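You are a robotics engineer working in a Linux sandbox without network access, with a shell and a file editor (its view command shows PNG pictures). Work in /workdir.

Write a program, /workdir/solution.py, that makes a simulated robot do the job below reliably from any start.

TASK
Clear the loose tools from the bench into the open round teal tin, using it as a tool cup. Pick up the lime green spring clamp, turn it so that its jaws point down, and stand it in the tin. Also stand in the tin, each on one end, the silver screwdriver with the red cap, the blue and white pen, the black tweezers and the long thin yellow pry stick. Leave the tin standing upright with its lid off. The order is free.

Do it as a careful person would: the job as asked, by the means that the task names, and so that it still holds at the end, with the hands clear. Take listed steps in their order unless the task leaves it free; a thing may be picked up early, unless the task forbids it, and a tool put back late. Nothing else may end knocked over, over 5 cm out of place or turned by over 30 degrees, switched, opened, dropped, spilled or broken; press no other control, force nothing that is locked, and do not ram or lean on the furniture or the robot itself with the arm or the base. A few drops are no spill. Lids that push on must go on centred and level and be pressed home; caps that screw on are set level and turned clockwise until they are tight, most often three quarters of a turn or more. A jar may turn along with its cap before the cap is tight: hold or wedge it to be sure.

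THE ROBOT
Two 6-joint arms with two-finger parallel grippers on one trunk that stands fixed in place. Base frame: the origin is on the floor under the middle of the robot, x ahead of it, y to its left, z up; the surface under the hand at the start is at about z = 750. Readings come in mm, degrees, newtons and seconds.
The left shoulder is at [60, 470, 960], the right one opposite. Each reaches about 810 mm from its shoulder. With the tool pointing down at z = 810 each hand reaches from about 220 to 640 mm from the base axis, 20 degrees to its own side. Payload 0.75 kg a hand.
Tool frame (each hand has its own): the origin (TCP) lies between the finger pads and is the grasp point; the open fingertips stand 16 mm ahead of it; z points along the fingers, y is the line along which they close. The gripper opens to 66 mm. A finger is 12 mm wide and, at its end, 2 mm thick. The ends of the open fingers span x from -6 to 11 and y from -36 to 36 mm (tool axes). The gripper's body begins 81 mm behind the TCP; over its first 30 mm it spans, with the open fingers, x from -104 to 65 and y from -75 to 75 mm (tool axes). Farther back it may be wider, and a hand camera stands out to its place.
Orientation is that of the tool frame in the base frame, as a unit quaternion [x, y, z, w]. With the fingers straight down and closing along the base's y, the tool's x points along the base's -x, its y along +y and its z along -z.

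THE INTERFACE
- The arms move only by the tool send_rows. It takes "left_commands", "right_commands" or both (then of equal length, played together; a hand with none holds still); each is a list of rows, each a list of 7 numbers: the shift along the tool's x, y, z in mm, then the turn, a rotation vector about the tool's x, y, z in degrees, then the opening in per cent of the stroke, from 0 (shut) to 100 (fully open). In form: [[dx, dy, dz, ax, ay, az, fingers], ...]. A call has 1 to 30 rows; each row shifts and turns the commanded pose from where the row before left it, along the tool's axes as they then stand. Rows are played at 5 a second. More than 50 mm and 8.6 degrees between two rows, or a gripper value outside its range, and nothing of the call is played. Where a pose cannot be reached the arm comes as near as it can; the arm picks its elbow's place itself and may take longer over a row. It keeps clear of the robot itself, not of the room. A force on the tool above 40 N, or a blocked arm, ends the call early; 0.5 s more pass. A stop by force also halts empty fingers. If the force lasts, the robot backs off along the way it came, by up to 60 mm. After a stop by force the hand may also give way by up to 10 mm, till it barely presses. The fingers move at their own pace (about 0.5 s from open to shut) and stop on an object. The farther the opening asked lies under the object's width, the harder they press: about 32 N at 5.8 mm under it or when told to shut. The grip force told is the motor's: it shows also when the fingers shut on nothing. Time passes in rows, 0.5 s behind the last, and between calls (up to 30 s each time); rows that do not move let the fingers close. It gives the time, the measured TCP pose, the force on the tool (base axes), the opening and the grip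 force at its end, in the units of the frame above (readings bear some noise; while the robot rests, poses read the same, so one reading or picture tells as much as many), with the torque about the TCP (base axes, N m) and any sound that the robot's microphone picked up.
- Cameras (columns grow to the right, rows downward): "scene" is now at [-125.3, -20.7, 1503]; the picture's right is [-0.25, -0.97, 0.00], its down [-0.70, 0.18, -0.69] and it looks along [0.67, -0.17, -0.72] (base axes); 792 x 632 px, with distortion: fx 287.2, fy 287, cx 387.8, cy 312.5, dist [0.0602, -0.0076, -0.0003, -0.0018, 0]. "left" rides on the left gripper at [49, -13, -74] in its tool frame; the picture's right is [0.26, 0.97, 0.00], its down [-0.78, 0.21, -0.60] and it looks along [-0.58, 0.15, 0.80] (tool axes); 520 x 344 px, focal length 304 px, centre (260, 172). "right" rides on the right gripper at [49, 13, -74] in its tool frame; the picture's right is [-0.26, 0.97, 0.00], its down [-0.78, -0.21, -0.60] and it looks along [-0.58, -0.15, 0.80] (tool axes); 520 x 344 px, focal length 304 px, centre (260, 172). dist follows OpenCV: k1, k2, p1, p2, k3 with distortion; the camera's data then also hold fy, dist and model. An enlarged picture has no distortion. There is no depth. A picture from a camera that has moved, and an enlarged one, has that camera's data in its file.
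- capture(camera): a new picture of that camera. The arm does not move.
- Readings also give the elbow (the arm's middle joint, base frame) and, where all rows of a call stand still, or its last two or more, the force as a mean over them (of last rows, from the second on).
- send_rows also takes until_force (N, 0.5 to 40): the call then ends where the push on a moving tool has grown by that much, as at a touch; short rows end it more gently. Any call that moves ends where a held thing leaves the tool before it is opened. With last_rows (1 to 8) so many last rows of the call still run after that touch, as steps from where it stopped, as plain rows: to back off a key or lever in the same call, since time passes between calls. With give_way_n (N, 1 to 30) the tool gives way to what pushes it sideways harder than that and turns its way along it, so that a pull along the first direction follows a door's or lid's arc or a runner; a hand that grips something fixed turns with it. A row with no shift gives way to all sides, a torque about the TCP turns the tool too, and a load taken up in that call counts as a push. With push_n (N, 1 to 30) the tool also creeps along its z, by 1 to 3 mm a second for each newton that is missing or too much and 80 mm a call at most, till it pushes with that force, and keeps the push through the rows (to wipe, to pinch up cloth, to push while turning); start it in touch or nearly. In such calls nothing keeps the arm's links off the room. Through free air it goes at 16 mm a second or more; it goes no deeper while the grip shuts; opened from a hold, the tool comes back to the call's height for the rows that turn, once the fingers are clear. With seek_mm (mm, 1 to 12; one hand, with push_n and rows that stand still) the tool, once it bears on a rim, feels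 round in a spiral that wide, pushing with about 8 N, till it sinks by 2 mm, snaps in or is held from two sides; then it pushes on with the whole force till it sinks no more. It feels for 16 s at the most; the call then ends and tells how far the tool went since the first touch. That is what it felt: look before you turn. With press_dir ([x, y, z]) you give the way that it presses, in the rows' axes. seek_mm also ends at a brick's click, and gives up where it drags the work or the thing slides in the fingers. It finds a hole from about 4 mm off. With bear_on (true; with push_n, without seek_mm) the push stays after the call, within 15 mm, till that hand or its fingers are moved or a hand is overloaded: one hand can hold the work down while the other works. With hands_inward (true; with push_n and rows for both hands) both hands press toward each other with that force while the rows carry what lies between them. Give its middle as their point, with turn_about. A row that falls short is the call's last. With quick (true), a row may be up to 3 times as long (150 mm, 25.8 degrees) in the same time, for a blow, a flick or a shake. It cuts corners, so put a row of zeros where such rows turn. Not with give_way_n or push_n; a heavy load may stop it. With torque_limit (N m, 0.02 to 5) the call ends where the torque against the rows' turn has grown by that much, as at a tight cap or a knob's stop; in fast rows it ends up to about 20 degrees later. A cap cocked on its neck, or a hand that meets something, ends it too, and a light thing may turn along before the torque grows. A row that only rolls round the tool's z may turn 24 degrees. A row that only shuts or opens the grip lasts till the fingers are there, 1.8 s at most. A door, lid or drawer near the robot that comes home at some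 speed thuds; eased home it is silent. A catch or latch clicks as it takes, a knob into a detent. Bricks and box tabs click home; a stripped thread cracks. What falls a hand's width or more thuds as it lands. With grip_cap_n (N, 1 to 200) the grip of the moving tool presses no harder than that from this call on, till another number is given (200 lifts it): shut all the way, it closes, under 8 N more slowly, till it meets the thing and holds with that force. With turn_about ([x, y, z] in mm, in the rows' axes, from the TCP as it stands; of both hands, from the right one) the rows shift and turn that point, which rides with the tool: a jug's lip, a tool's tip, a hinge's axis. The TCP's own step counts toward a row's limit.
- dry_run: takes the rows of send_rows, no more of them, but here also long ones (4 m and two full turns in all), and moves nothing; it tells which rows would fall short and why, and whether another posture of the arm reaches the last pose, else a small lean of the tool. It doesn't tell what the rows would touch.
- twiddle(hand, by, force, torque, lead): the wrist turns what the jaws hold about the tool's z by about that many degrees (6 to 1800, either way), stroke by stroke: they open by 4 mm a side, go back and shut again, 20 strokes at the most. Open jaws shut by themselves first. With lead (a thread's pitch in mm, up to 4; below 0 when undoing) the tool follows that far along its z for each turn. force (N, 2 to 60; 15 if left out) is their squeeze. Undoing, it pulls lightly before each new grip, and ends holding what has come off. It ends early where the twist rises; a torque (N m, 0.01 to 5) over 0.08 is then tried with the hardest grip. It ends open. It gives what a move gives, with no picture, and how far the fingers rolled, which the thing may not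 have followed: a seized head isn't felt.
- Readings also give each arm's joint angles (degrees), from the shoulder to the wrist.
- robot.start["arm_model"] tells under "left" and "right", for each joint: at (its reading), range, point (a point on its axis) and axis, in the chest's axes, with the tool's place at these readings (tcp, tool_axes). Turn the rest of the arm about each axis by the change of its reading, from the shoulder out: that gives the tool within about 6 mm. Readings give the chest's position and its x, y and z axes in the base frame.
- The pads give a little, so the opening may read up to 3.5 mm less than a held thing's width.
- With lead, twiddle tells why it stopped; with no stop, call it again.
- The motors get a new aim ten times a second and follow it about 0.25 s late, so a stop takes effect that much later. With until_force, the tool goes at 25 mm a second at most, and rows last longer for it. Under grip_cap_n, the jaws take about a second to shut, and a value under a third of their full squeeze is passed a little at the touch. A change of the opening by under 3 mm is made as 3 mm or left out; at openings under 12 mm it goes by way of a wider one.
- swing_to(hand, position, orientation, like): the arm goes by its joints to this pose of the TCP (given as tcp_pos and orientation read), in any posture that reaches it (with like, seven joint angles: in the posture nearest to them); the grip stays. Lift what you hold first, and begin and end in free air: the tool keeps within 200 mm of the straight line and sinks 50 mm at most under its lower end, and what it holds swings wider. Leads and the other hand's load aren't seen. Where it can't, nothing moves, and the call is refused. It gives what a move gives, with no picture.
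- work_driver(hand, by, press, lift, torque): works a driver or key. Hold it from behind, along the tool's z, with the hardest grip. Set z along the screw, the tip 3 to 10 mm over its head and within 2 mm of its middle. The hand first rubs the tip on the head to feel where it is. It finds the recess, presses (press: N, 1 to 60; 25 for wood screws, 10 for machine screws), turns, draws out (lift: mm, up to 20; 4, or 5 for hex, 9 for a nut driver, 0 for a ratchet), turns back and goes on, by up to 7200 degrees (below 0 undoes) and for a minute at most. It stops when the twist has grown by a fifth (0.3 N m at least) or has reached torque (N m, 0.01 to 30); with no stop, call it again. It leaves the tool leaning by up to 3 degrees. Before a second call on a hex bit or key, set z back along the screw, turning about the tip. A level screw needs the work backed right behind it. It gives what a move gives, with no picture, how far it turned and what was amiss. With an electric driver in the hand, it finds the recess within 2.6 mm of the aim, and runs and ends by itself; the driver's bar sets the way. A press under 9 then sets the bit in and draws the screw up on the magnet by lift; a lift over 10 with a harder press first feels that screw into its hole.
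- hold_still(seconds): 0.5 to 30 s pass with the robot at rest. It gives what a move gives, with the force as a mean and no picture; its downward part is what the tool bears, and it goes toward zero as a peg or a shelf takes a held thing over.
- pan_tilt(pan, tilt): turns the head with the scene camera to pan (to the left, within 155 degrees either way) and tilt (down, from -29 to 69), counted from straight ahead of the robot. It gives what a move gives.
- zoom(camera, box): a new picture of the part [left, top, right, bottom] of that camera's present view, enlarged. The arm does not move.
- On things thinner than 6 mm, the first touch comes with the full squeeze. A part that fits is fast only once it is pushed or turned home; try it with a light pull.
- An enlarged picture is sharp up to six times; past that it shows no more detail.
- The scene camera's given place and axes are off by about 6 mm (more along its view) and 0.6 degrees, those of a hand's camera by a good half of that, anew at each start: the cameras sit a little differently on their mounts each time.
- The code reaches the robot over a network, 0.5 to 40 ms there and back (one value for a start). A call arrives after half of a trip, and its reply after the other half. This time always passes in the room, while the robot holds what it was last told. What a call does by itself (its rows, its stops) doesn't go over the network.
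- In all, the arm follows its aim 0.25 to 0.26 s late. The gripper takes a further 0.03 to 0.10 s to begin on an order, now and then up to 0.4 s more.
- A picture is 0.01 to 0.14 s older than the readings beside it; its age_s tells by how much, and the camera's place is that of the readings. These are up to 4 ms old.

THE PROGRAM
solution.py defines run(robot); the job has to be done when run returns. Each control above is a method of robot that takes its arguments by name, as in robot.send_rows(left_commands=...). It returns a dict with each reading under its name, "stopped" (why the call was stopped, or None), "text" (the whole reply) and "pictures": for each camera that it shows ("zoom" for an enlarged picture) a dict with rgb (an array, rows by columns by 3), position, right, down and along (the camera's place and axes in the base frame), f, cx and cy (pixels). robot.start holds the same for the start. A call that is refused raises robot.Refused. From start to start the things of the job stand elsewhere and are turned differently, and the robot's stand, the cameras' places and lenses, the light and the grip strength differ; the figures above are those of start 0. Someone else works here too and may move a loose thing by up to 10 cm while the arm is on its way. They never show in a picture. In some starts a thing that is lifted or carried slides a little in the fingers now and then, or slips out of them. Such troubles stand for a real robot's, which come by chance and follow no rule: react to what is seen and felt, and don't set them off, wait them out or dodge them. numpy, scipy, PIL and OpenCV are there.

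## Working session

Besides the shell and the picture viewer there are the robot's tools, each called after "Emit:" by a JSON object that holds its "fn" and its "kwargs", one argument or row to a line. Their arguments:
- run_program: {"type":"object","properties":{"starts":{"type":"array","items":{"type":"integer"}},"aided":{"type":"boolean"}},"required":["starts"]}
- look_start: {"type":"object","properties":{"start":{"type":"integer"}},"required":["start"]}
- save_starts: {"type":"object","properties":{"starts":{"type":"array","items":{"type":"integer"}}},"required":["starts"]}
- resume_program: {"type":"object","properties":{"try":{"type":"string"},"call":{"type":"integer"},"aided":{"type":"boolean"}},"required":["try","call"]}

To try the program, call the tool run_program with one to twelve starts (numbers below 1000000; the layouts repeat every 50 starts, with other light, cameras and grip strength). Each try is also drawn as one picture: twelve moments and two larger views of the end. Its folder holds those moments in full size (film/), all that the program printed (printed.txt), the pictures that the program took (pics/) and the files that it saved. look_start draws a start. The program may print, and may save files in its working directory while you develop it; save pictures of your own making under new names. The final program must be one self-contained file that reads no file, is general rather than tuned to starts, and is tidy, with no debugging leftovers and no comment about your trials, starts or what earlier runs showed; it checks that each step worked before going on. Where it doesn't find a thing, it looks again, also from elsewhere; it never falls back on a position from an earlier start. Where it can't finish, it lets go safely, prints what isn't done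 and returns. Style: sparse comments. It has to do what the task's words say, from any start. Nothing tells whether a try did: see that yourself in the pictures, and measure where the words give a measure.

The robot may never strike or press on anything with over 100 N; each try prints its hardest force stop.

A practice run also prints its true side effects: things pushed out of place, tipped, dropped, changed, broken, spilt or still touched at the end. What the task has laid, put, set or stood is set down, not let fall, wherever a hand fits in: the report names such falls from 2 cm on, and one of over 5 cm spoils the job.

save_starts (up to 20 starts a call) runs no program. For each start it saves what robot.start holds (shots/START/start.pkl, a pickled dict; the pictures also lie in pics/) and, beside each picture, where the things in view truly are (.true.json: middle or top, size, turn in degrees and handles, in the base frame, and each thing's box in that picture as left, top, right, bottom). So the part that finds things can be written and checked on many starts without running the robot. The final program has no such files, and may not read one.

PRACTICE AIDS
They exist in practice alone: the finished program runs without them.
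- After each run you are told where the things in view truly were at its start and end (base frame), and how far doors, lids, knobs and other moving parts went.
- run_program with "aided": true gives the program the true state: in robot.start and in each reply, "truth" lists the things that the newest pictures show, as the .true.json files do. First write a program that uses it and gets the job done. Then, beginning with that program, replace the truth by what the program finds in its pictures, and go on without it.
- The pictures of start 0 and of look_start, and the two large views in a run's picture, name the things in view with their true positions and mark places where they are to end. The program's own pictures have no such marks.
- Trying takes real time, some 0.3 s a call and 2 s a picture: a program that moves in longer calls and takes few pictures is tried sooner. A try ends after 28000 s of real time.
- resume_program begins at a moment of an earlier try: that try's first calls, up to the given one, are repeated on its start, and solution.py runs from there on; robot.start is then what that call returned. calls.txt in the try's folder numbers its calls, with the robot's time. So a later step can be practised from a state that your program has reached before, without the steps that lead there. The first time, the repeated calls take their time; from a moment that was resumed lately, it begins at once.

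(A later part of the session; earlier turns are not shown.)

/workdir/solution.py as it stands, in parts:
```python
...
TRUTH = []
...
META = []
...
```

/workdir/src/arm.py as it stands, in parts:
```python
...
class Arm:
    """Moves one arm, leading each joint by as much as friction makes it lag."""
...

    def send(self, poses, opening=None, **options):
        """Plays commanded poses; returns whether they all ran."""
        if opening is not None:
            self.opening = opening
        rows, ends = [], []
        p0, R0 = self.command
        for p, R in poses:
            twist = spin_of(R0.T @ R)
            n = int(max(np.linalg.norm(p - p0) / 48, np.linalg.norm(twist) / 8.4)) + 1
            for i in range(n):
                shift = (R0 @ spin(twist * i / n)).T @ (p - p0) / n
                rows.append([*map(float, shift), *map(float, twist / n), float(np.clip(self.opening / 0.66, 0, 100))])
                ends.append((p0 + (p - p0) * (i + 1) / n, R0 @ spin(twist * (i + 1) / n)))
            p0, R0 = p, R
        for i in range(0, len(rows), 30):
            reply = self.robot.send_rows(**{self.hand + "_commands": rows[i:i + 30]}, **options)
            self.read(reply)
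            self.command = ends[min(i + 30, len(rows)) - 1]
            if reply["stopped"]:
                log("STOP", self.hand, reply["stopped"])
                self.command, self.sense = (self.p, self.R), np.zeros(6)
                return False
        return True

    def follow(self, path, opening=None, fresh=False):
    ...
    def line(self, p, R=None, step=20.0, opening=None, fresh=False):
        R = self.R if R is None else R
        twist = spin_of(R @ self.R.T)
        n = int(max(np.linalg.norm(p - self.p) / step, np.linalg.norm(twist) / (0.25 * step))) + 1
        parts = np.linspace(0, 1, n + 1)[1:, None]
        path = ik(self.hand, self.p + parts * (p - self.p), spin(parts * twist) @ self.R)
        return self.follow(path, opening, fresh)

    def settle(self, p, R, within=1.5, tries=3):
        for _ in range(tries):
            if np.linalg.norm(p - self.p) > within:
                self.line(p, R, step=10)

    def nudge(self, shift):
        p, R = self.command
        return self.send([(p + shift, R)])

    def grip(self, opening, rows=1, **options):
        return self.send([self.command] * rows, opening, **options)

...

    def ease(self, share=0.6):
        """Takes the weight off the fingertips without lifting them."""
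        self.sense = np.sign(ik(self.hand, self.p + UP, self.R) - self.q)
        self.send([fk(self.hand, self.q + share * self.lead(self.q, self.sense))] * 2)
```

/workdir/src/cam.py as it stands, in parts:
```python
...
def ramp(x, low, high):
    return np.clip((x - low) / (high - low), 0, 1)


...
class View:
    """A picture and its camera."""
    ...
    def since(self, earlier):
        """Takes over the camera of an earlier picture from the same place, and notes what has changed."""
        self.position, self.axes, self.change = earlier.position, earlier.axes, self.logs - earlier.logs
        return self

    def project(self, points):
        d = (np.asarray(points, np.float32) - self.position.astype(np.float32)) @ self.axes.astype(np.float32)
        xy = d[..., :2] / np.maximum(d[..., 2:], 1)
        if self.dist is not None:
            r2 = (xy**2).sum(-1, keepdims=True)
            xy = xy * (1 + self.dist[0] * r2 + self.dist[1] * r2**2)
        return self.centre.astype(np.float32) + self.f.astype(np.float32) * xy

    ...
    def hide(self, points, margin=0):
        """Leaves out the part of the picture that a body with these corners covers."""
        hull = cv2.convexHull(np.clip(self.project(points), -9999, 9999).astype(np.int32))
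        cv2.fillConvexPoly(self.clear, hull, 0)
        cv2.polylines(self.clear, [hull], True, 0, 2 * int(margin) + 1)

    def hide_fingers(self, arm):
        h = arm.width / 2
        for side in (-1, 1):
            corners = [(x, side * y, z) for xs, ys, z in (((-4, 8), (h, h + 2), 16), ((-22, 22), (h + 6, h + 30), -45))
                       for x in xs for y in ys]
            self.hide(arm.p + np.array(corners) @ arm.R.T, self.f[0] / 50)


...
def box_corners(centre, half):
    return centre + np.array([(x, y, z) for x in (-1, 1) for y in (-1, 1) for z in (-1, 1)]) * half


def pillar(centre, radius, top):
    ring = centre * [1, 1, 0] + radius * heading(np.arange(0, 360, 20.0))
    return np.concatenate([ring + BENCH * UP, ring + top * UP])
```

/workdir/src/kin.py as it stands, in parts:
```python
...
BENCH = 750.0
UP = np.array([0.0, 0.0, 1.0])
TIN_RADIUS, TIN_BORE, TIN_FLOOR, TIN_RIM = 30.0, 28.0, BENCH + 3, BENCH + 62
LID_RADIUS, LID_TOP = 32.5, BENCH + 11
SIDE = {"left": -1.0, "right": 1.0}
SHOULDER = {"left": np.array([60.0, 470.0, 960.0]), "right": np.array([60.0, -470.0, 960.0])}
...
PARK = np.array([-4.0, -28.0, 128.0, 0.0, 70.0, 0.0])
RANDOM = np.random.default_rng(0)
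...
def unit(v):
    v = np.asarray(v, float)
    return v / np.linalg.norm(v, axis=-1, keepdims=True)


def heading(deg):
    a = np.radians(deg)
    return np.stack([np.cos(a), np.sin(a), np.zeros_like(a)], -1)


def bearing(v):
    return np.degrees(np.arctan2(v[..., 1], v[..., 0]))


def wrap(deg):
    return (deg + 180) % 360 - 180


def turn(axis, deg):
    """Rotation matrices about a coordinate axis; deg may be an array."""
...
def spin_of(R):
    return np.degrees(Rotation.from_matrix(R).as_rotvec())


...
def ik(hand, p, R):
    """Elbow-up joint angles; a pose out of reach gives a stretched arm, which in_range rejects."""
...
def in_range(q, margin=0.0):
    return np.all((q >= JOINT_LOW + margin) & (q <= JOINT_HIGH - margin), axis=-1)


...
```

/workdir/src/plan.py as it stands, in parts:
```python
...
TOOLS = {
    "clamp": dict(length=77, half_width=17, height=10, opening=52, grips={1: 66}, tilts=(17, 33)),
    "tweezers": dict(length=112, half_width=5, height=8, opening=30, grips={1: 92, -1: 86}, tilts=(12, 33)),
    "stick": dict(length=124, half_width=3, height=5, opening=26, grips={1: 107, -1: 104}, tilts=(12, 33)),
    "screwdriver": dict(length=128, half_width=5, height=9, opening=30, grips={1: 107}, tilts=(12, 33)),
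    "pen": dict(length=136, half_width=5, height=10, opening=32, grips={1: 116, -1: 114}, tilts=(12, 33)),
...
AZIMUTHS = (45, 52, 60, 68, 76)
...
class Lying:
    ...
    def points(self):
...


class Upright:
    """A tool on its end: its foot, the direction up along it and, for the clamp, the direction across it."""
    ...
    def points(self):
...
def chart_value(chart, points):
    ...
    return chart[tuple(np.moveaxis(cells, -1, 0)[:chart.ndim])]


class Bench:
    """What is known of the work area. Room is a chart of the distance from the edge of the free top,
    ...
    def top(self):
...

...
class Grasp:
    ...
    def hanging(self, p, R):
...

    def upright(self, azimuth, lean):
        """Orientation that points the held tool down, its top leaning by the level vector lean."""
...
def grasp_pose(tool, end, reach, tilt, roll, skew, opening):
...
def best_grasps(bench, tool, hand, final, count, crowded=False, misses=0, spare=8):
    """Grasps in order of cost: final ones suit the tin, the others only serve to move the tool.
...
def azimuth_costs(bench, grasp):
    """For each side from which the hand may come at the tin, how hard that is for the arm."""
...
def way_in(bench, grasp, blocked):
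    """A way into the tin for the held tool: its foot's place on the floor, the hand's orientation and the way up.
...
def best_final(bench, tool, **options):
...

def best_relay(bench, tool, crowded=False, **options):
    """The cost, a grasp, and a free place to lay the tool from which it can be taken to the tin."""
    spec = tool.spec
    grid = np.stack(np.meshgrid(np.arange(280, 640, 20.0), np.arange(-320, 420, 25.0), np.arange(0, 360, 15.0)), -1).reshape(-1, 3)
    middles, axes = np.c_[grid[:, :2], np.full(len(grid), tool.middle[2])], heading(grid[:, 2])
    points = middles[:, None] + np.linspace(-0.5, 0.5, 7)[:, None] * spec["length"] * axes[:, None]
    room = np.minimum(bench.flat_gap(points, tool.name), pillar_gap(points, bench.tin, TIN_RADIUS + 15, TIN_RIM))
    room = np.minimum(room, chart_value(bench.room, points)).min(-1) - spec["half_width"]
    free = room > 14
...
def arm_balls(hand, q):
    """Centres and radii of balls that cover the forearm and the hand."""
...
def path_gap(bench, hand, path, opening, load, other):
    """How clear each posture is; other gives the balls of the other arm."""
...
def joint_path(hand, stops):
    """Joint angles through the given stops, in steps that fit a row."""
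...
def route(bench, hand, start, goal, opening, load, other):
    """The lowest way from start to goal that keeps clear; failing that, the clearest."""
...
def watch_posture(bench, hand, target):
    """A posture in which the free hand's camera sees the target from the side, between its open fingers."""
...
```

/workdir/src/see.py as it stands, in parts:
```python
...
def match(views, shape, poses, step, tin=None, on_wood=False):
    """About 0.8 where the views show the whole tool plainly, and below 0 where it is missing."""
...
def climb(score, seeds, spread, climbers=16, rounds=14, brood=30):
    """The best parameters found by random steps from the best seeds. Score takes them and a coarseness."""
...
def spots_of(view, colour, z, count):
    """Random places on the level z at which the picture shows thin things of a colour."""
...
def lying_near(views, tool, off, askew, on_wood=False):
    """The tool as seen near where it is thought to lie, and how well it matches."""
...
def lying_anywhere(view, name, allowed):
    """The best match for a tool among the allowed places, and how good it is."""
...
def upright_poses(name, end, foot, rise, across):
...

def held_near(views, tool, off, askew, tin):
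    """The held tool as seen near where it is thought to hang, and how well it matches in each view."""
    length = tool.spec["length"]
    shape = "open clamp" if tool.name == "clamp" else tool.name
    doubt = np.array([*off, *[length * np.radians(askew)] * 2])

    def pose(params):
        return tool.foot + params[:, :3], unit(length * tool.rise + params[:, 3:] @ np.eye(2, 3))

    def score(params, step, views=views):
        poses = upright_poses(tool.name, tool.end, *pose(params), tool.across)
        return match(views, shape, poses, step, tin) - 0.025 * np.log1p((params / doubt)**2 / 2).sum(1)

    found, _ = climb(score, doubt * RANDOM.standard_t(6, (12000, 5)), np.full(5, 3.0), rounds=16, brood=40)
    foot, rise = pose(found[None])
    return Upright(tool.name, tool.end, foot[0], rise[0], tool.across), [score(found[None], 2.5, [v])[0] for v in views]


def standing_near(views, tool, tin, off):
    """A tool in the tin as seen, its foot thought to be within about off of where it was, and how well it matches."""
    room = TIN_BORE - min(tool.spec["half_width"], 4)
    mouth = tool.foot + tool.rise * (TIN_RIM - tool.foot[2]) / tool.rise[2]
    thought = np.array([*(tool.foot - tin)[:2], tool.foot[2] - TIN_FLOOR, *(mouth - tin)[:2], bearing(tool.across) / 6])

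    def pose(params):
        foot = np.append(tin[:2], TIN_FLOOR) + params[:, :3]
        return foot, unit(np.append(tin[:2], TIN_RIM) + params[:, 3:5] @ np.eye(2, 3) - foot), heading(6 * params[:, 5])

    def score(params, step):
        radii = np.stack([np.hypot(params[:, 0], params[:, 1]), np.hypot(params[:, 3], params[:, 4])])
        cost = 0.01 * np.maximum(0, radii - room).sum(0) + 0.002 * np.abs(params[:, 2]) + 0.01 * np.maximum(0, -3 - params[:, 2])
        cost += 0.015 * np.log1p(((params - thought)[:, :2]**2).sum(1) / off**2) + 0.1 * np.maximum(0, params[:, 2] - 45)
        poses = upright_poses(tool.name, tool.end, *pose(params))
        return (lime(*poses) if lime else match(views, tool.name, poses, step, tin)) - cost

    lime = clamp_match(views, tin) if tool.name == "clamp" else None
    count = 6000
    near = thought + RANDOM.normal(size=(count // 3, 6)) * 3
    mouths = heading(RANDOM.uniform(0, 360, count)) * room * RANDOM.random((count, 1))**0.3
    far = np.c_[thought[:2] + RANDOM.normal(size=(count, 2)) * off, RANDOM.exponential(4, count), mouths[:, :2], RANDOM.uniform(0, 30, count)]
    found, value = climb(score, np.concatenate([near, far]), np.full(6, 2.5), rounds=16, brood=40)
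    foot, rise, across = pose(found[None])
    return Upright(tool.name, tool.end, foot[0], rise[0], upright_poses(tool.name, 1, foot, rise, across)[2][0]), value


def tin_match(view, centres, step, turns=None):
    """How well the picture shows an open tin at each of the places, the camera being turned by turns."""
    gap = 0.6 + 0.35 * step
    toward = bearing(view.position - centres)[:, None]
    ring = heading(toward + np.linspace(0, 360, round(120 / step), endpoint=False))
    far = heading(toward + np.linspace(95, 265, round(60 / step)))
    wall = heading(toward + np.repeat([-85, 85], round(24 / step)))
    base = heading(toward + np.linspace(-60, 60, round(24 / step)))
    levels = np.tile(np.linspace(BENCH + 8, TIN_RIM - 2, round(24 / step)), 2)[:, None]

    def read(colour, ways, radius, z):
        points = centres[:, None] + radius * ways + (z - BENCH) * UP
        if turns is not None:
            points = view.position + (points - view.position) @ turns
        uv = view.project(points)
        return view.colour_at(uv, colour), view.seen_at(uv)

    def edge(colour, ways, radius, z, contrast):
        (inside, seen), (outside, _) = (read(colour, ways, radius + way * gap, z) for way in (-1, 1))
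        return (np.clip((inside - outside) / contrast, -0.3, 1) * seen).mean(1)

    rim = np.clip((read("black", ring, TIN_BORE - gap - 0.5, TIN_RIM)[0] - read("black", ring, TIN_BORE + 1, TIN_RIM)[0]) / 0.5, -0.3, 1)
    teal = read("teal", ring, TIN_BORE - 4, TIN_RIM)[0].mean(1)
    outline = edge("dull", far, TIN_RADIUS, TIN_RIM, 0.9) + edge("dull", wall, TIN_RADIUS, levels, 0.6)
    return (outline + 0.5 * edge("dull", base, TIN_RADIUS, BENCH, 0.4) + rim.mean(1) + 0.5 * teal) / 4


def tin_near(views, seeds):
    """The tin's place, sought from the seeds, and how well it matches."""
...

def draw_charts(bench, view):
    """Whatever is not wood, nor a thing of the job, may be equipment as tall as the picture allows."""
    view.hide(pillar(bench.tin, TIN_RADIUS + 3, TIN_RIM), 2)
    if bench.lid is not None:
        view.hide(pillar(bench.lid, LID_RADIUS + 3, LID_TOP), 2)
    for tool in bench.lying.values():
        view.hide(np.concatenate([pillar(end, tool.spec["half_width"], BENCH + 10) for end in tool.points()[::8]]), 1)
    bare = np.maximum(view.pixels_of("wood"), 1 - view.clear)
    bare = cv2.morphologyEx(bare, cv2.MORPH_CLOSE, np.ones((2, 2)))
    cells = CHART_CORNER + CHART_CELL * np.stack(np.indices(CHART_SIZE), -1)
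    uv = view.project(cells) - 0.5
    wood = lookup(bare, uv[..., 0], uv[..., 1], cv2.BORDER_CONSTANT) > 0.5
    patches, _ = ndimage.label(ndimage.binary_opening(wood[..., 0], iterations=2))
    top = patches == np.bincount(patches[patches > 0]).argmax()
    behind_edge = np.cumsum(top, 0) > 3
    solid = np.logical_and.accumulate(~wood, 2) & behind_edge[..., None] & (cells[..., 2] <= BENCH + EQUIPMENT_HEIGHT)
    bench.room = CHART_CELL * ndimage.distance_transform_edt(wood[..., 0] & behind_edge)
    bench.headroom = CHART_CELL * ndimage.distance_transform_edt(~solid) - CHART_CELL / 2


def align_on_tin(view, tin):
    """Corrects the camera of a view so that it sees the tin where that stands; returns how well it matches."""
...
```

View /workdir/v/a.png

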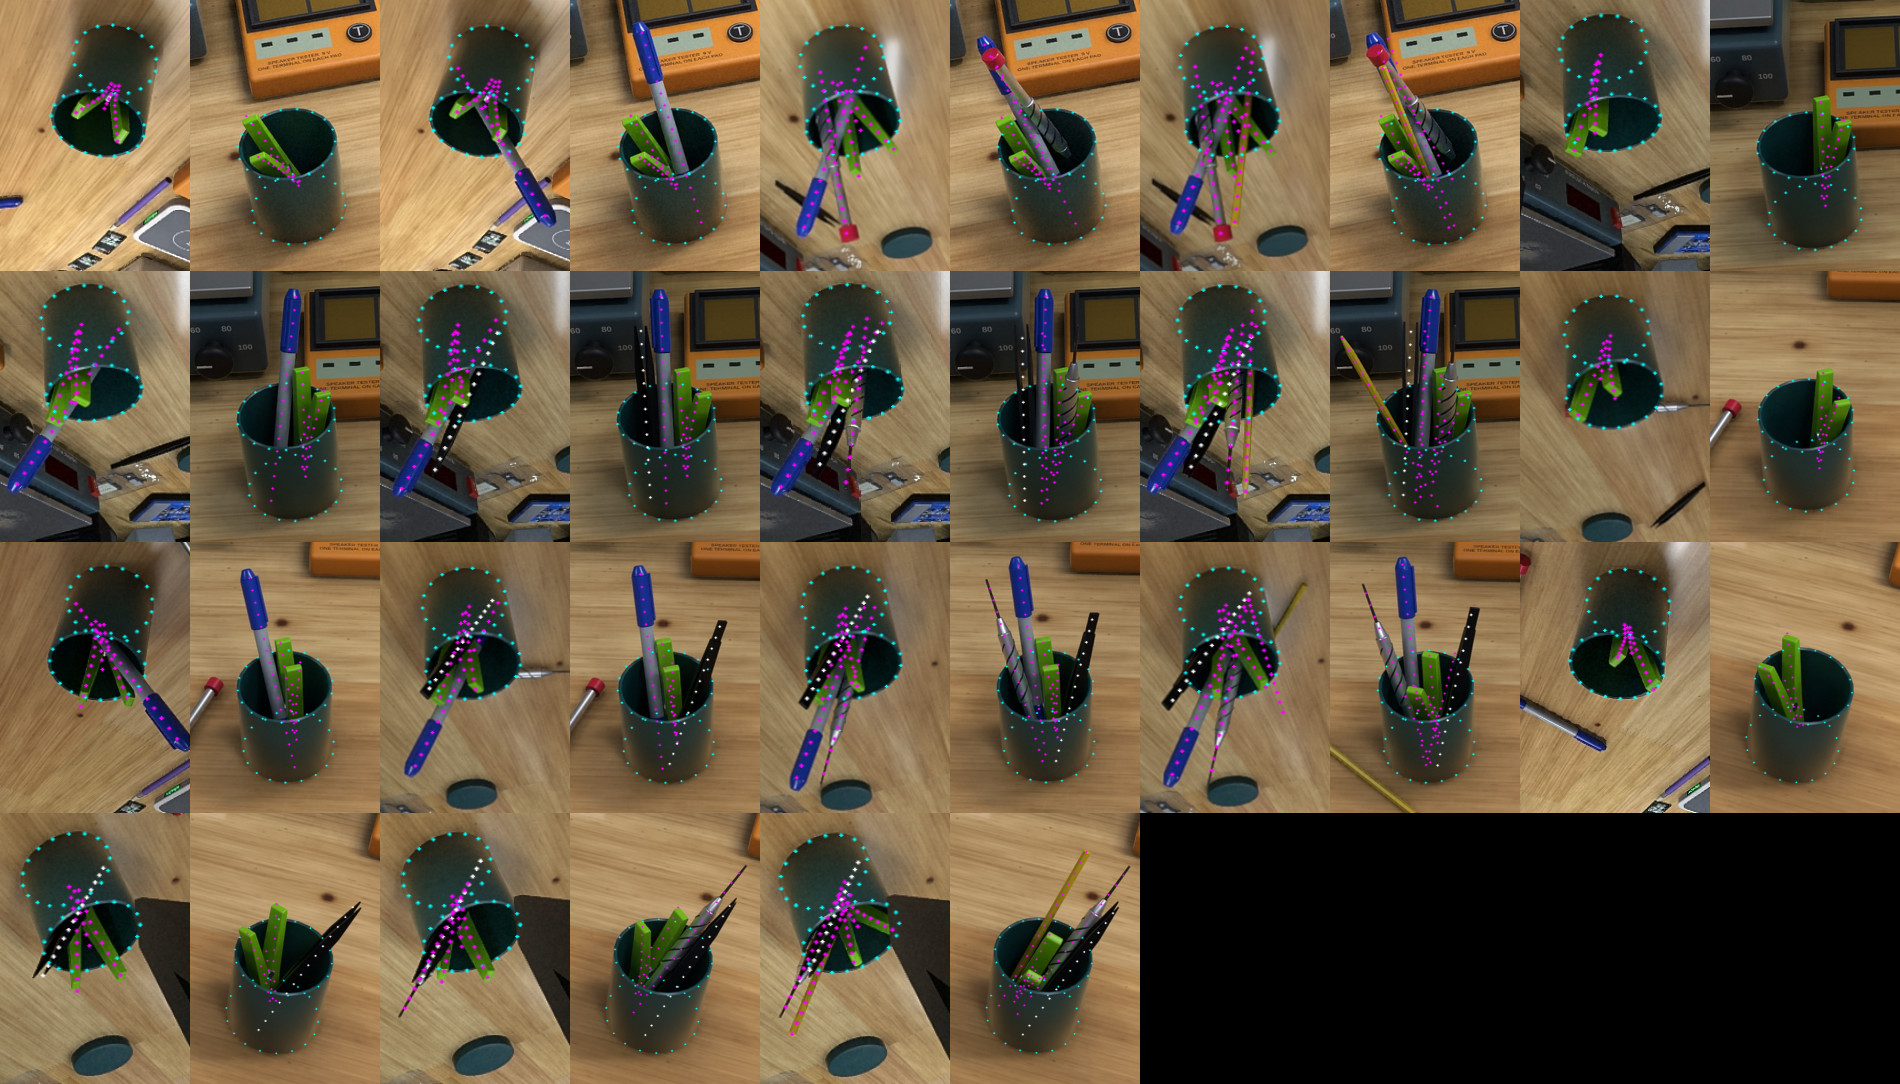

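```bash
cd /workdir; python - <<'E'
s=open('/workdir/src/arm.py').read()
s=s.replace('''                log("STOP", self.hand, reply["stopped"])
''','')
a=s.index('    def nudge('); b=s.index('    def ease(')
s=s[:a]+'''    def grip(self, opening, rows):
        return self.send([self.command] * rows, opening)

    def feel(self, way, distance, step=2.0):
        """Goes on downward in short steps until something holds the hand back; returns whether it did."""
        start, lags, forces = self.p, [], []
        steered = np.zeros(3)
        while (self.p - start) @ way < distance and len(lags) < 8 + distance / step:
            lags.append(self.p[2] - self.command[0][2])
            forces.append(self.force[2])
            astray = (self.p - start) - way * (self.p - start)[2] / way[2]
            steer = np.clip(steered - 0.3 * astray, -4, 4) - steered
            steered += steer
            if not self.send([(self.command[0] + step * way + steer, self.command[1])]):
                return True
            behind = self.p[2] - self.command[0][2] - np.median(lags[-5:])
            harder = self.force[2] - np.median(forces[-5:])
            if len(lags) > 1 and behind > 1.2 and behind + harder > 5:
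                return True
        return False

'''+s[b:]
s=s.replace('def send(self, poses, opening=None, **options):','def send(self, poses, opening=None):').replace('rows[i:i + 30]}, **options)','rows[i:i + 30]})')
open('/workdir/src/arm.py','w').write(s)

s=open('/workdir/src/see.py').read()
s=s.replace('''    return (outline + 0.5 * edge("dull", base, TIN_RADIUS, BENCH, 0.4) + rim.mean(1) + 0.5 * teal) / 4''','''    bodiless = ramp(read("black", base, TIN_RADIUS, BENCH + 28)[0], 0.7, 0.3).mean(1)
    return (outline + 0.5 * edge("dull", base, TIN_RADIUS, BENCH, 0.4) + rim.mean(1) + 0.5 * teal - 1.5 * bodiless) / 4''')
a=s.index('def held_near('); b=s.index('def standing_near')
s=s[:a]+'''def held_near(views, tool, reach, tin, off, askew):
    """The tool, held at reach above its foot, as seen near where it is thought to hang, and how well it matches."""
    shape = "open clamp" if tool.name == "clamp" else tool.name
    doubt = np.array([off, off, 0.7 * off, *[reach * np.radians(askew)] * 2])

    def pose(params):
        rise = unit(reach * tool.rise + params[:, 3:] @ np.eye(2, 3))
        return tool.foot + params[:, :3] + reach * (tool.rise - rise), rise

    def score(params, step):
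        poses = upright_poses(tool.name, tool.end, *pose(params), tool.across)
        return match(views, shape, poses, step, tin) - 0.02 * np.log1p((params / doubt)**2 / 2).sum(1)

    found, value = climb(score, doubt * RANDOM.standard_t(5, (16000, 5)), np.full(5, 3.0), rounds=16, brood=40)
    foot, rise = pose(found[None])
    return Upright(tool.name, tool.end, foot[0], rise[0], tool.across), value


'''+s[b:]
a=s.index('def draw_charts'); b=s.index('    bare = np.maximum')
s=s[:a]+'''def hide_tin(bench, view):
    view.hide(pillar(bench.tin, TIN_RADIUS + 3, TIN_RIM), 1)
    for tool in bench.standing.values():
        view.hide(box_corners(tool.points()[:, None], 7).reshape(-1, 3), 1)


def draw_charts(bench, view):
    """Whatever is not wood, nor a thing of the job, may be equipment as tall as the picture allows."""
    hide_tin(bench, view)
    if bench.lid is not None:
        view.hide(pillar(bench.lid, LID_RADIUS + 3, LID_TOP), 2)
    for tool in bench.lying.values():
        view.hide(np.concatenate([pillar(end, tool.spec["half_width"], BENCH + 10) for end in tool.points()[::8]]), 1)
'''+s[b:]
open('/workdir/src/see.py','w').write(s)
E
cat > src/job.py <<'E'


# ---------------------------------------------------------------- the job

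class Setback(Exception):
    """A step did not work out; the job goes on from a fresh look at the bench."""


class Job:
    def __init__(self, robot):
        self.robot, self.bench = robot, Bench()
        self.arms = {hand: Arm(robot, hand) for hand in SIDE}
        self.scene = None
        self.misaim = {hand: np.zeros(3) for hand in SIDE}
        self.misses = dict.fromkeys(TOOLS, 0)
        self.unseen = set()
        self.taken = None

    def other(self, arm):
        return self.arms["left" if arm.hand == "right" else "right"]

    def travel(self, arm, q, grasp=None):
        """Takes the arm to a posture, with the tool of that grasp or else with open fingers."""
        other = self.other(arm)
        for _ in range(3):
            width, load = (arm.width, grasp.load()) if grasp else (66, None)
            path = route(self.bench, arm.hand, arm.q, q, width, load, arm_balls(other.hand, other.q))
            arrived = arm.follow(path, None if grasp else 66)
            if grasp:
                self.check_hold(arm)
            if arrived:
                return
            arm.line(arm.p + 40 * UP, fresh=True)
        raise Setback("the arm is hindered")

    def park(self, arm):
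        if np.abs(arm.q - PARK).max() > 5:
            self.travel(arm, PARK)

    def check_hold(self, arm):
        if arm.width < 1.0:
            self.taken = None
            raise Setback("it is not in the fingers")

    def photo(self, arm):
        view = View(self.robot.capture(camera=arm.hand)["pictures"][arm.hand])
        view.hide_fingers(arm)
        return view

    def look_ahead(self):
        self.scene = View(self.robot.capture(camera="scene")["pictures"]["scene"])

    def zoom(self, centre, half):
        uv = self.scene.project(box_corners(np.asarray(centre, float), np.asarray(half, float)))
        low, high = uv.min(0), uv.max(0)
        size = np.clip(max((high - low) / self.scene.size), 1 / 7, 1) * self.scene.size
        corner = np.clip((low + high - size) / 2, 0, self.scene.size - size)
        reply = self.robot.zoom(camera="scene", box=[int(v) for v in (*corner, *(corner + size))])
        return View(reply["pictures"]["zoom"])

    def further_views(self):
        """Pictures of the outskirts of the work area, then from the hands, which see behind things."""
        for x, y in ((620, -420), (680, 60), (620, 520), (380, -480), (380, 560)):
            yield self.zoom((x, y, BENCH), (190, 250, 0))
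        if self.bench.tin is None:
            return
        for hand, y in (("right", -230), ("right", 0), ("left", 120), ("left", 350)):
            arm = self.arms[hand]
            outward = unit([480, y, 0] - SHOULDER[hand] * [1, 1, 0])
            R = turn("z", bearing(outward) + 180) @ turn("x", 180) @ turn("y", -50)
            self.travel(arm, ik(hand, np.array([480, y, BENCH + 220]) - 60 * outward, R))
            view = self.photo(arm)
            self.park(arm)
            yield view

    def move_tin(self, place):
        for tool in self.bench.standing.values():
            tool.foot = tool.foot + place - self.bench.tin
        self.bench.tin = place

    def find_tin(self, views):
        place, value = max((tin_near([view], spots_of(view, "teal", TIN_RIM, 4000)) for view in views), key=lambda f: f[1])
        if value > 0.4:
            self.move_tin(place)
        return value > 0.4

    def find_tools(self, views, names):
        free = ndimage.maximum_filter(self.bench.room, 11) > 20
        for name in names:
            finds = [lying_anywhere(view, name, lambda p: chart_value(free, p)) for view in views]
            tool, value = max(finds, key=lambda f: f[1])
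            if value > (0.5 if name in self.bench.standing else 0.3):
                self.bench.lying[name] = tool
                self.bench.standing.pop(name, None)

    def survey(self):
        bench = self.bench
        self.look_ahead()
        views = [self.zoom((480, y, BENCH), (205, 260, 0)) for y in (-170, 280)]
        if not (self.find_tin(views) or any(self.find_tin([view]) for view in self.further_views())):
            return False
        for view in views:
            hide_tin(bench, view)
        lid, value = max(map(find_lid, views), key=lambda f: f[1])
        bench.lid, bench.lying = lid if value > 0.6 else None, {}
        draw_charts(bench, self.scene)
        self.find_tools(views, [name for name in TOOLS if name not in bench.standing or name in self.unseen])
        further = self.further_views()
        while missing := [name for name in TOOLS if name not in bench.standing and name not in bench.lying]:
            view = next(further, None)
            if view is None:
                break
            hide_tin(bench, view)
            self.find_tools([view], missing)
        draw_charts(bench, self.scene)
        return True

    def pick(self, grasp, tool):
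        """Lifts the tool; returns how far from its surveyed place the hand found it."""
        arm = self.arms[grasp.hand]
        p, R = grasp.pose(tool)
        self.travel(arm, ik(arm.hand, p + 50 * UP, R))
        seen, value = lying_near([self.photo(arm)], tool, 16, 6)
        if value < 0.18 or np.linalg.norm(grasp.pose(seen)[0] - p) > 45 or seen.axis @ tool.axis < 0.95:
            raise Setback("it is not where it was")
        for _ in range(3):
            p, R = grasp.pose(seen)
            arm.line(p + 22 * UP, R, step=10, opening=grasp.opening)
            arm.line(p + 14 * UP, R, step=5)
            seen, value = lying_near([self.photo(arm)], seen, 5, 2.5)
            astray = np.linalg.norm((grasp.pose(seen)[0] - arm.p)[:2])
            if value < 0.15 or astray < 3:
                break
        if value < 0.15 or astray > 7:
            raise Setback("the hand is not over it")
        arm.feel(-UP, 26)
        arm.ease()
        # Closing in two stages centres the tool, and lets the fingertips settle on the bench beside it.
        arm.grip(max(14, grasp.opening - 0.5 * abs(grasp.skew) - 14), 2)
        arm.line(arm.p - 4 * UP, fresh=True)
        arm.ease()
        arm.grip(0, 4)
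        self.taken = (grasp, arm.p, arm.R)
        arm.line(arm.p + 50 * UP, step=10, fresh=True)
        self.check_hold(arm)
        return seen.middle - tool.middle

    def lay(self, grasp, p, R):
        arm = self.arms[grasp.hand]
        self.travel(arm, ik(arm.hand, p + 45 * UP, R), grasp)
        arm.line(p + 12 * UP, R, step=10)
        arm.feel(-UP, 26)
        arm.ease()
        arm.grip(max(grasp.opening, arm.width + 16), 3)
        self.taken = None
        arm.line(arm.p + 50 * UP, step=12, fresh=True)

    def relay(self, grasp, tool, spot):
        shift = self.pick(grasp, tool)
        p, R = grasp_pose(spot, grasp.end, grasp.reach, grasp.tilt, 0, 0, 10)
        self.lay(grasp, p + 0.6 * shift, R)

    def tin_zoom(self, tin):
        return self.zoom(tin + [10, 0, 135], (45, 60, 135))

    def watch(self, arm):
        """Looks at the tin and its contents with the head and with the free hand; returns both views."""
        bench = self.bench
        spot = bench.tin
        scene = self.tin_zoom(spot)
        if not self.find_tin([scene]):
            if not self.find_tin([self.zoom(spot + [0, 0, 30], (150, 150, 30))]):
                raise Setback("the tin is not in sight")
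        if np.linalg.norm(bench.tin - spot) > 20:
            return None
        target = bench.tin + [0, 0, 92]
        for _ in range(3):
            q = watch_posture(bench, arm.hand, target + self.misaim[arm.hand])
            if q is None:
                break
            if np.abs(q - arm.q).max() > 3:
                self.travel(arm, q)
            side = self.photo(arm)
            position, axes = side.position, side.axes
            if align_on_tin(side, bench.tin) < 0.35:
                self.misaim[arm.hand] = RANDOM.normal(size=3) * 20
                continue
            misaim = position + axes @ side.axes.T @ (target - side.position) - target
            change, self.misaim[arm.hand] = misaim - self.misaim[arm.hand], misaim
            if np.linalg.norm(np.cross(change, unit(target - position))) < 25:
                self.check_contents([scene, side])
                return [scene, side], spot
        raise Setback("the free hand does not see the tin")

    def check_contents(self, views):
        for name, tool in self.bench.standing.items():
            seen, value = standing_near(views, tool, self.bench.tin, 8)
            self.unseen.discard(name)
            if value > (0.6 if name == "clamp" else 0.07):
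                self.bench.standing[name] = seen
            else:
                self.unseen.add(name)

    def waiting_pose(self, grasp):
        """The held tool upright beside the tin, higher than all that is in it."""
        azimuth = AZIMUTHS[azimuth_costs(self.bench, grasp).argmin()]
        R = grasp.upright(azimuth, np.array([10.0, 0, 0]))
        foot = self.bench.tin * [1, 1, 0] - 75 * heading(SIDE[grasp.hand] * azimuth) + (self.bench.top() + 26) * UP
        return ik(grasp.hand, foot - R @ grasp.foot, R)

    def measure_hold(self, grasp, earlier, spot, off, askew):
        """Corrects the grasp's idea of where the tool hangs, from both cameras."""
        arm = self.arms[grasp.hand]
        self.check_hold(arm)
        views = [self.tin_zoom(spot).since(earlier[0]), self.photo(self.other(arm)).since(earlier[1])]
        tin, value = tin_near(views, self.bench.tin[None])
        if value < 0.3 or np.linalg.norm(tin - self.bench.tin) > 5:
            return False
        for wider in (1, 2.5):
            tool, value = held_near(views, grasp.hanging(arm.p, arm.R), grasp.reach, self.bench.tin, wider * off, wider * askew)
            if value > 0.12:
                grasp.foot, grasp.toward = arm.R.T @ (tool.foot - arm.p), -arm.R.T @ tool.rise
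                return True
        return False

    def lower_in(self, grasp, earlier, spot, blocked):
        """One try at the floor of the tin; returns where the foot stopped, or None if it never set out."""
        arm, bench = self.arms[grasp.hand], self.bench
        high = bench.top() + 26

        def hold_at(z, step):
            p = floor + way * (z - TIN_FLOOR) / way[2] - R @ grasp.foot
            arm.line(p, R, step)
            return p

        floor, R, way = way_in(bench, grasp, blocked)
        hold_at(high, 20)
        if not self.measure_hold(grasp, earlier, spot, 12, 5):
            return None
        floor, R, way = way_in(bench, grasp, blocked)
        arm.settle(hold_at(high, 12), R)
        hold_at(TIN_RIM + 24, 10)
        if self.measure_hold(grasp, earlier, spot, 3, 2):
            arm.settle(hold_at(TIN_RIM + 22, 8), R)
            hold_at(TIN_RIM + 8, 5)
            arm.feel(-way, (TIN_RIM + 16 - TIN_FLOOR) / way[2], 3.0)
            self.check_hold(arm)
            foot = arm.p + arm.R @ grasp.foot
            if foot[2] < TIN_FLOOR + min(10 + 3 * len(blocked), 16):
                return foot
            blocked.append(foot)
        arm.line(arm.p + way * (high - (arm.p + arm.R @ grasp.foot)[2]) / way[2], step=10, fresh=True)
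        return None

    def stand(self, grasp, tool):
        arm, bench = self.arms[grasp.hand], self.bench
        self.pick(grasp, tool)
        blocked = []
        for _ in range(7):
            self.travel(arm, self.waiting_pose(grasp), grasp)
            watched = self.watch(self.other(arm))
            if watched and self.lower_in(grasp, *watched, blocked) is not None:
                break
        else:
            raise Setback("no way into the tin was found")
        bench.standing[tool.name] = grasp.hanging(arm.p, arm.R)
        del bench.lying[tool.name]
        arm.ease(0.2)
        arm.grip(40 if tool.name == "clamp" else arm.width + 18, 4)
        self.taken = None
        arm.line(arm.p - 30 * arm.R[:, 2] + 25 * UP, step=8, fresh=True)
        arm.line(arm.p - 45 * arm.R[:, 2] + 30 * UP)
        self.watch(self.other(arm))

    def next_step(self, name):
        """Stands the tool in the tin, or else moves it, or one that a fuller tin would hem in, to a better place."""
        bench, tool, misses = self.bench, self.bench.lying[name], self.misses[name]
        for later in bench.lying.values():
            if name != "clamp" and later is not tool and not self.misses[later.name] and hemmed_in(bench, later):
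                cost, grasp, spot = best_relay(bench, later, True)
                if grasp:
                    return later.name, lambda: self.relay(grasp, later, spot)
        for spare in (8, 1):
            final = best_final(bench, tool, misses=misses, spare=spare)
            cost, grasp, spot = (np.inf, None, None) if final and final.cost < 3.5 else best_relay(bench, tool, misses=misses, spare=spare)
            if final and final.cost < cost + 2:
                return name, lambda: self.stand(final, tool)
            if grasp:
                return name, lambda: self.relay(grasp, tool, spot)
        return name, None

    def clear_hands(self):
        """Lays a tool still in hand back where it was taken, and parks both arms."""
        if self.taken:
            self.park(self.other(self.arms[self.taken[0].hand]))
            try:
                self.lay(*self.taken)
            except Setback:
                pass
        for arm in sorted(self.arms.values(), key=lambda a: -SIDE[a.hand] * a.p[1]):
            if arm.p[2] < BENCH + 40:
                arm.line(arm.p + 40 * UP, step=10, fresh=True)
            self.park(arm)

    def run(self):
        for arm in self.arms.values():
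            arm.follow(joint_path(arm.hand, [arm.q, PARK]), 66)
        self.robot.pan_tilt(pan=5, tilt=50)
        for _ in range(30):
            if not self.survey():
                print("The tin is not to be seen standing on the bench.")
                break
            to_do = [name for name in TOOLS if name in self.bench.lying and self.misses[name] < 6]
            if not to_do:
                break
            name, step = self.next_step(min(to_do, key=lambda n: self.misses[n] // 3))
            try:
                if step is None:
                    raise Setback("no hand can get at it")
                step()
            except Setback as setback:
                self.misses[name] += 1
                print(f"{name}: {setback}")
            self.clear_hands()

    def report(self):
        for name in TOOLS:
            if name not in self.bench.standing:
                print(f"Not done: the {name} is not in the tin.")
            elif name in self.unseen:
                print(f"The {name} was stood in the tin, but could not be seen there afterwards.")


def run(robot):
    job = Job(robot)
    try:
        job.run()
    except (Setback, robot.Refused) as trouble:
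        print(f"Stopped: {trouble}")
    job.report()
E
python - <<'E'
s=open('/workdir/src/plan.py').read()
s=s.replace('''def best_relay(''','''def hemmed_in(bench, tool):
    """Whether the tool would be hard to get at with the tin full."""
    if np.linalg.norm(tool.middle - bench.tin) > 220:
        return False
    grasps = [g for hand in SIDE for g in best_grasps(bench, tool, hand, False, 1, crowded=True)]
    return min((g.cost for g in grasps), default=np.inf) > 7


def best_relay(''')
open('/workdir/src/plan.py','w').write(s)
E
cat > src/dbg.py <<'E'


import pickle, time, os, traceback
LOG = open('log.txt', 'w'); META = []; TRUTH = []; STATE = dict(n=0, t=0)
NAMES = dict(screwdriver='red capped screwdriver', pen='blue pen', tweezers='black tweezers', stick='yellow pry stick', clamp='lime spring clamp')
def fmt(x):
    if isinstance(x, (float, np.floating)): return '%.2f' % x
    if isinstance(x, np.ndarray): return '[' + ' '.join('%.1f' % v for v in x.ravel()) + ']'
    return str(x)
def log(*a): LOG.write('%3d ' % STATE['n'] + ' '.join(fmt(x) for x in a) + '\n'); LOG.flush()
class Spy:
    def __init__(self, robot): self.r = robot; self.start = robot.start; self.Refused = robot.Refused
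    def __getattr__(self, name):
        def call(**k):
            reply = getattr(self.r, name)(**k); STATE['n'] += 1; STATE['t'] = reply.get('time_s', STATE['t'])
            if reply.get('stopped'): log('STOP', reply['stopped'])
            if name in ('zoom', 'capture'):
                TRUTH[:] = reply.get('truth', [])
                META.append(dict(n=STATE['n'], truth=list(TRUTH), keys=[x for x in reply if x not in ('pictures', 'truth', 'text')]))
            return reply
        return call
def spy(owner, name, before=None, after=None):
    f = owner[name] if isinstance(owner, dict) else getattr(owner, name)
    def g(*a, **k):
        if before: before(*a, **k)
        r = f(*a, **k)
        if after: after(r, *a, **k)
        return r
    if isinstance(owner, dict): owner[name] = g
    else: setattr(owner, name, g)
def keep(tag, **k):
    if META: META[-1].setdefault('fits', []).append(dict(tag=tag, **k))
def cams(views): return [(v.position, v.axes) for v in views]
def lean(t): return 'lean %.0f@%.0f' % (np.degrees(np.arccos(t.rise[2])), bearing(t.rise))
G = globals()
def a_near(r, views, tool, off, askew, on_wood=False):
    if not on_wood:
        log('  near', r[1], (r[0].middle - tool.middle)[:2], float(wrap(bearing(r[0].axis) - bearing(tool.axis)))); keep('near', tool=vars(r[0]), prior=vars(tool))
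spy(G, 'lying_near', after=a_near)
def a_any(r, view, name, allowed): STATE.setdefault('any', []).append('%s %.2f' % (name[:3], r[1]))
spy(G, 'lying_anywhere', after=a_any)
def a_tin(r, views, seeds): STATE.setdefault('any', []).append('tin %.2f' % r[1]); STATE['tin'] = r[1]
spy(G, 'tin_near', after=a_tin)
spy(G, 'find_lid', after=lambda r, v: STATE.setdefault('any', []).append('lid %.2f' % r[1]))
def a_survey(r, job):
    b = job.bench
    log('SURVEY t=%.0f' % STATE['t'], ', '.join(STATE.pop('any', [])), 'tin', b.tin, *[n[:3] + fmt(np.array([*t.middle[:2], bearing(t.axis)])) for n, t in b.lying.items()])
    keep('survey', tin=b.tin, lid=b.lid, lying={n: vars(t) for n, t in b.lying.items()})
    if not os.path.exists('bench.pkl') and b.room is not None:
        pickle.dump(dict(tin=b.tin, lid=b.lid, lying={n: (t.middle, t.axis) for n, t in b.lying.items()}, room=b.room.astype(np.float16), headroom=b.headroom.astype(np.float16)), open('bench.pkl', 'wb'))
spy(Job, 'survey', before=lambda j: STATE.pop('any', 0), after=a_survey)
spy(Job, 'pick', before=lambda j, g, t: log('PICK', t.name, g.hand, np.array([g.end, g.reach, g.tilt, g.roll, g.skew, g.cost])), after=lambda r, j, g, t: log('  lifted', j.arms[g.hand].width, 'grip z', j.taken[1][2] - g.pose(t)[0][2]))
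spy(Job, 'relay', before=lambda j, g, t, s: log('RELAY to', s.middle[:2], float(bearing(s.axis))))
spy(Job, 'lay', before=lambda j, g, p, R: log('  lay', p))
def a_feel(r, arm, way, distance, step=2.0): log('  felt', r, arm.p - STATE['p0'], 'force', arm.force)
spy(Arm, 'feel', before=lambda arm, *a, **k: STATE.update(p0=arm.p), after=a_feel)
def a_align(r, view, tin): log('  align', r, 'tin', STATE['tin'], tin[:2], spin_of(view.axes @ STATE['cam'][1].T), view.position - STATE['cam'][0]); keep('align', cam=cams([view]), tin=tin)
spy(G, 'align_on_tin', before=lambda v, t: STATE.update(cam=(v.position, v.axes)), after=a_align)
def a_standing(r, views, tool, tin, off):
    log('    in', tool.name, r[1], r[0].foot - tin - [0, 0, 3], lean(r[0])); keep('standing', tool=vars(r[0]), prior=vars(tool), cam=cams(views), tin=tin)
spy(G, 'standing_near', after=a_standing)
def a_held(r, views, tool, reach, tin, off, askew):
    log('  held', r[1], r[0].foot - tool.foot, '%.1f deg' % np.degrees(np.arccos(np.clip(r[0].rise @ tool.rise, -1, 1))), 'tin', STATE['tin']); keep('held', tool=vars(r[0]), prior=vars(tool), cam=cams(views), tin=tin, reach=reach)
spy(G, 'held_near', after=a_held)
def a_way(r, bench, grasp, blocked):
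    STATE['floor'] = r[0]; log('  way', (r[0] - bench.tin)[:2], 'lean %.0f@%.0f' % (np.degrees(np.arccos(r[2][2])), bearing(r[2])), 'az %.0f' % bearing(r[1][:, 2]))
spy(G, 'way_in', after=a_way)
def a_lower(r, job, grasp, earlier, spot, blocked):
    log('  DOWN' if r is not None else '  NOT IN', (r if r is not None else blocked[-1] if blocked else np.zeros(3)) - job.bench.tin - [0, 0, 3])
spy(Job, 'lower_in', after=a_lower)
def a_route(r, bench, hand, start, goal, opening, load, other):
    gap = path_gap(bench, hand, r, opening, load, other)
    if gap.min() < 8: log('  tight route', hand, gap[0], gap.min(), gap[-1])
spy(G, 'route', after=a_route)
_init = Setback.__init__
def _setback(self, *a): log('SETBACK', *a); _init(self, *a)
Setback.__init__ = _setback
_run = run
def run(robot):
    try: _run(Spy(robot))
    except Exception: log(traceback.format_exc()); print(traceback.format_exc()[-600:])
    finally:
        log('END t=%.0f' % STATE['t']); pickle.dump(META, open('meta.pkl', 'wb'))
E
cat > build.sh <<'E'
#!/bin/sh
cd /workdir; cat src/kin.py src/plan.py src/arm.py src/cam.py src/see.py src/job.py > solution.py
[ "$1" = final ] || cat src/dbg.py >> solution.py
python -m pyflakes solution.py 2>/dev/null; python -m py_compile solution.py
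E
chmod +x build.sh; ./build.sh; python - <<'E'
import os; os.chdir('/tmp')
exec(open('/workdir/solution.py').read())
for hand,y in (("right", -230), ("right", 0), ("left", 120), ("left", 350)):
    outward = unit([480, y, 0] - SHOULDER[hand] * [1, 1, 0])
    for flip,t in ((180,-50),(0,-50),(0,50),(0,10),(180,-20)):
        R = turn("z", bearing(outward) + flip) @ turn("x", 180) @ turn("y", t)
        q=ik(hand, np.array([480, y, BENCH + 220]) - 60 * outward, R); print(hand,y,flip,t,q.round(),in_range(q),(R@[-0.58,0,0.8]).round(2))
E
```

```text
right -230 180 -50 [ 30.  -7. 131.   0.   6.  -0.] False [ 0.86  0.49 -0.07]
right -230 0 -50 [  30.   54.   35.   -0.  142. -180.] False [-0.86 -0.49 -0.07]
right -230 0 50 [  30.   -7.  131.   -0.    6. -180.] False [ 0.21  0.12 -0.96]
right -230 0 10 [  30.    8.   98.   -0.   64. -180.] False [-0.38 -0.21 -0.89]
right -230 180 -20 [ 30.   2. 107.   0.  51.  -0.] True [ 0.71  0.41 -0.55]
right 0 180 -50 [48. 17. 98.  0. 14. -0.] True [ 0.66  0.73 -0.07]
right 0 0 -50 [ 48.  68.  12.  -0. 151. 180.] False [-0.66 -0.73 -0.07]
right 0 0 50 [ 48.  17.  98.  -0.  14. 180.] False [ 0.16  0.18 -0.96]
right 0 0 10 [ 48.  39.  49.  -0.  82. 180.] False [-0.29 -0.32 -0.89]
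right 0 180 -20 [48. 30. 65.  0. 64. -0.] True [ 0.55  0.61 -0.55]
left 120 180 -50 [ 40.   3. 118.   0.   8.  -0.] False [ 0.76 -0.63 -0.07]
left 120 0 -50 [ 40.  66.  12.  -0. 152. 180.] False [-0.76  0.63 -0.07]
left 120 0 50 [ 40.   3. 118.   0.   8. 180.] False [ 0.18 -0.15 -0.96]
left 120 0 10 [ 40.  20.  81.   0.  69. 180.] False [-0.33  0.28 -0.89]
left 120 180 -20 [40. 14. 92. -0. 55. -0.] True [ 0.63 -0.52 -0.55]
left 350 180 -50 [ 16. -16. 140.  -0.   6.   0.] False [ 0.95 -0.27 -0.07]
left 350 0 -50 [ 16.  39.  62.   0. 129. 180.] False [-0.95  0.27 -0.07]
left 350 0 50 [ 16. -16. 140.   0.   6. 180.] False [ 0.23 -0.07 -0.96]
left 350 0 10 [ 16.  -1. 109.   0.  62. 180.] False [-0.42  0.12 -0.89]
left 350 180 -20 [ 16.  -6. 117.  -0.  49.   0.] True [ 0.79 -0.22 -0.55]
```

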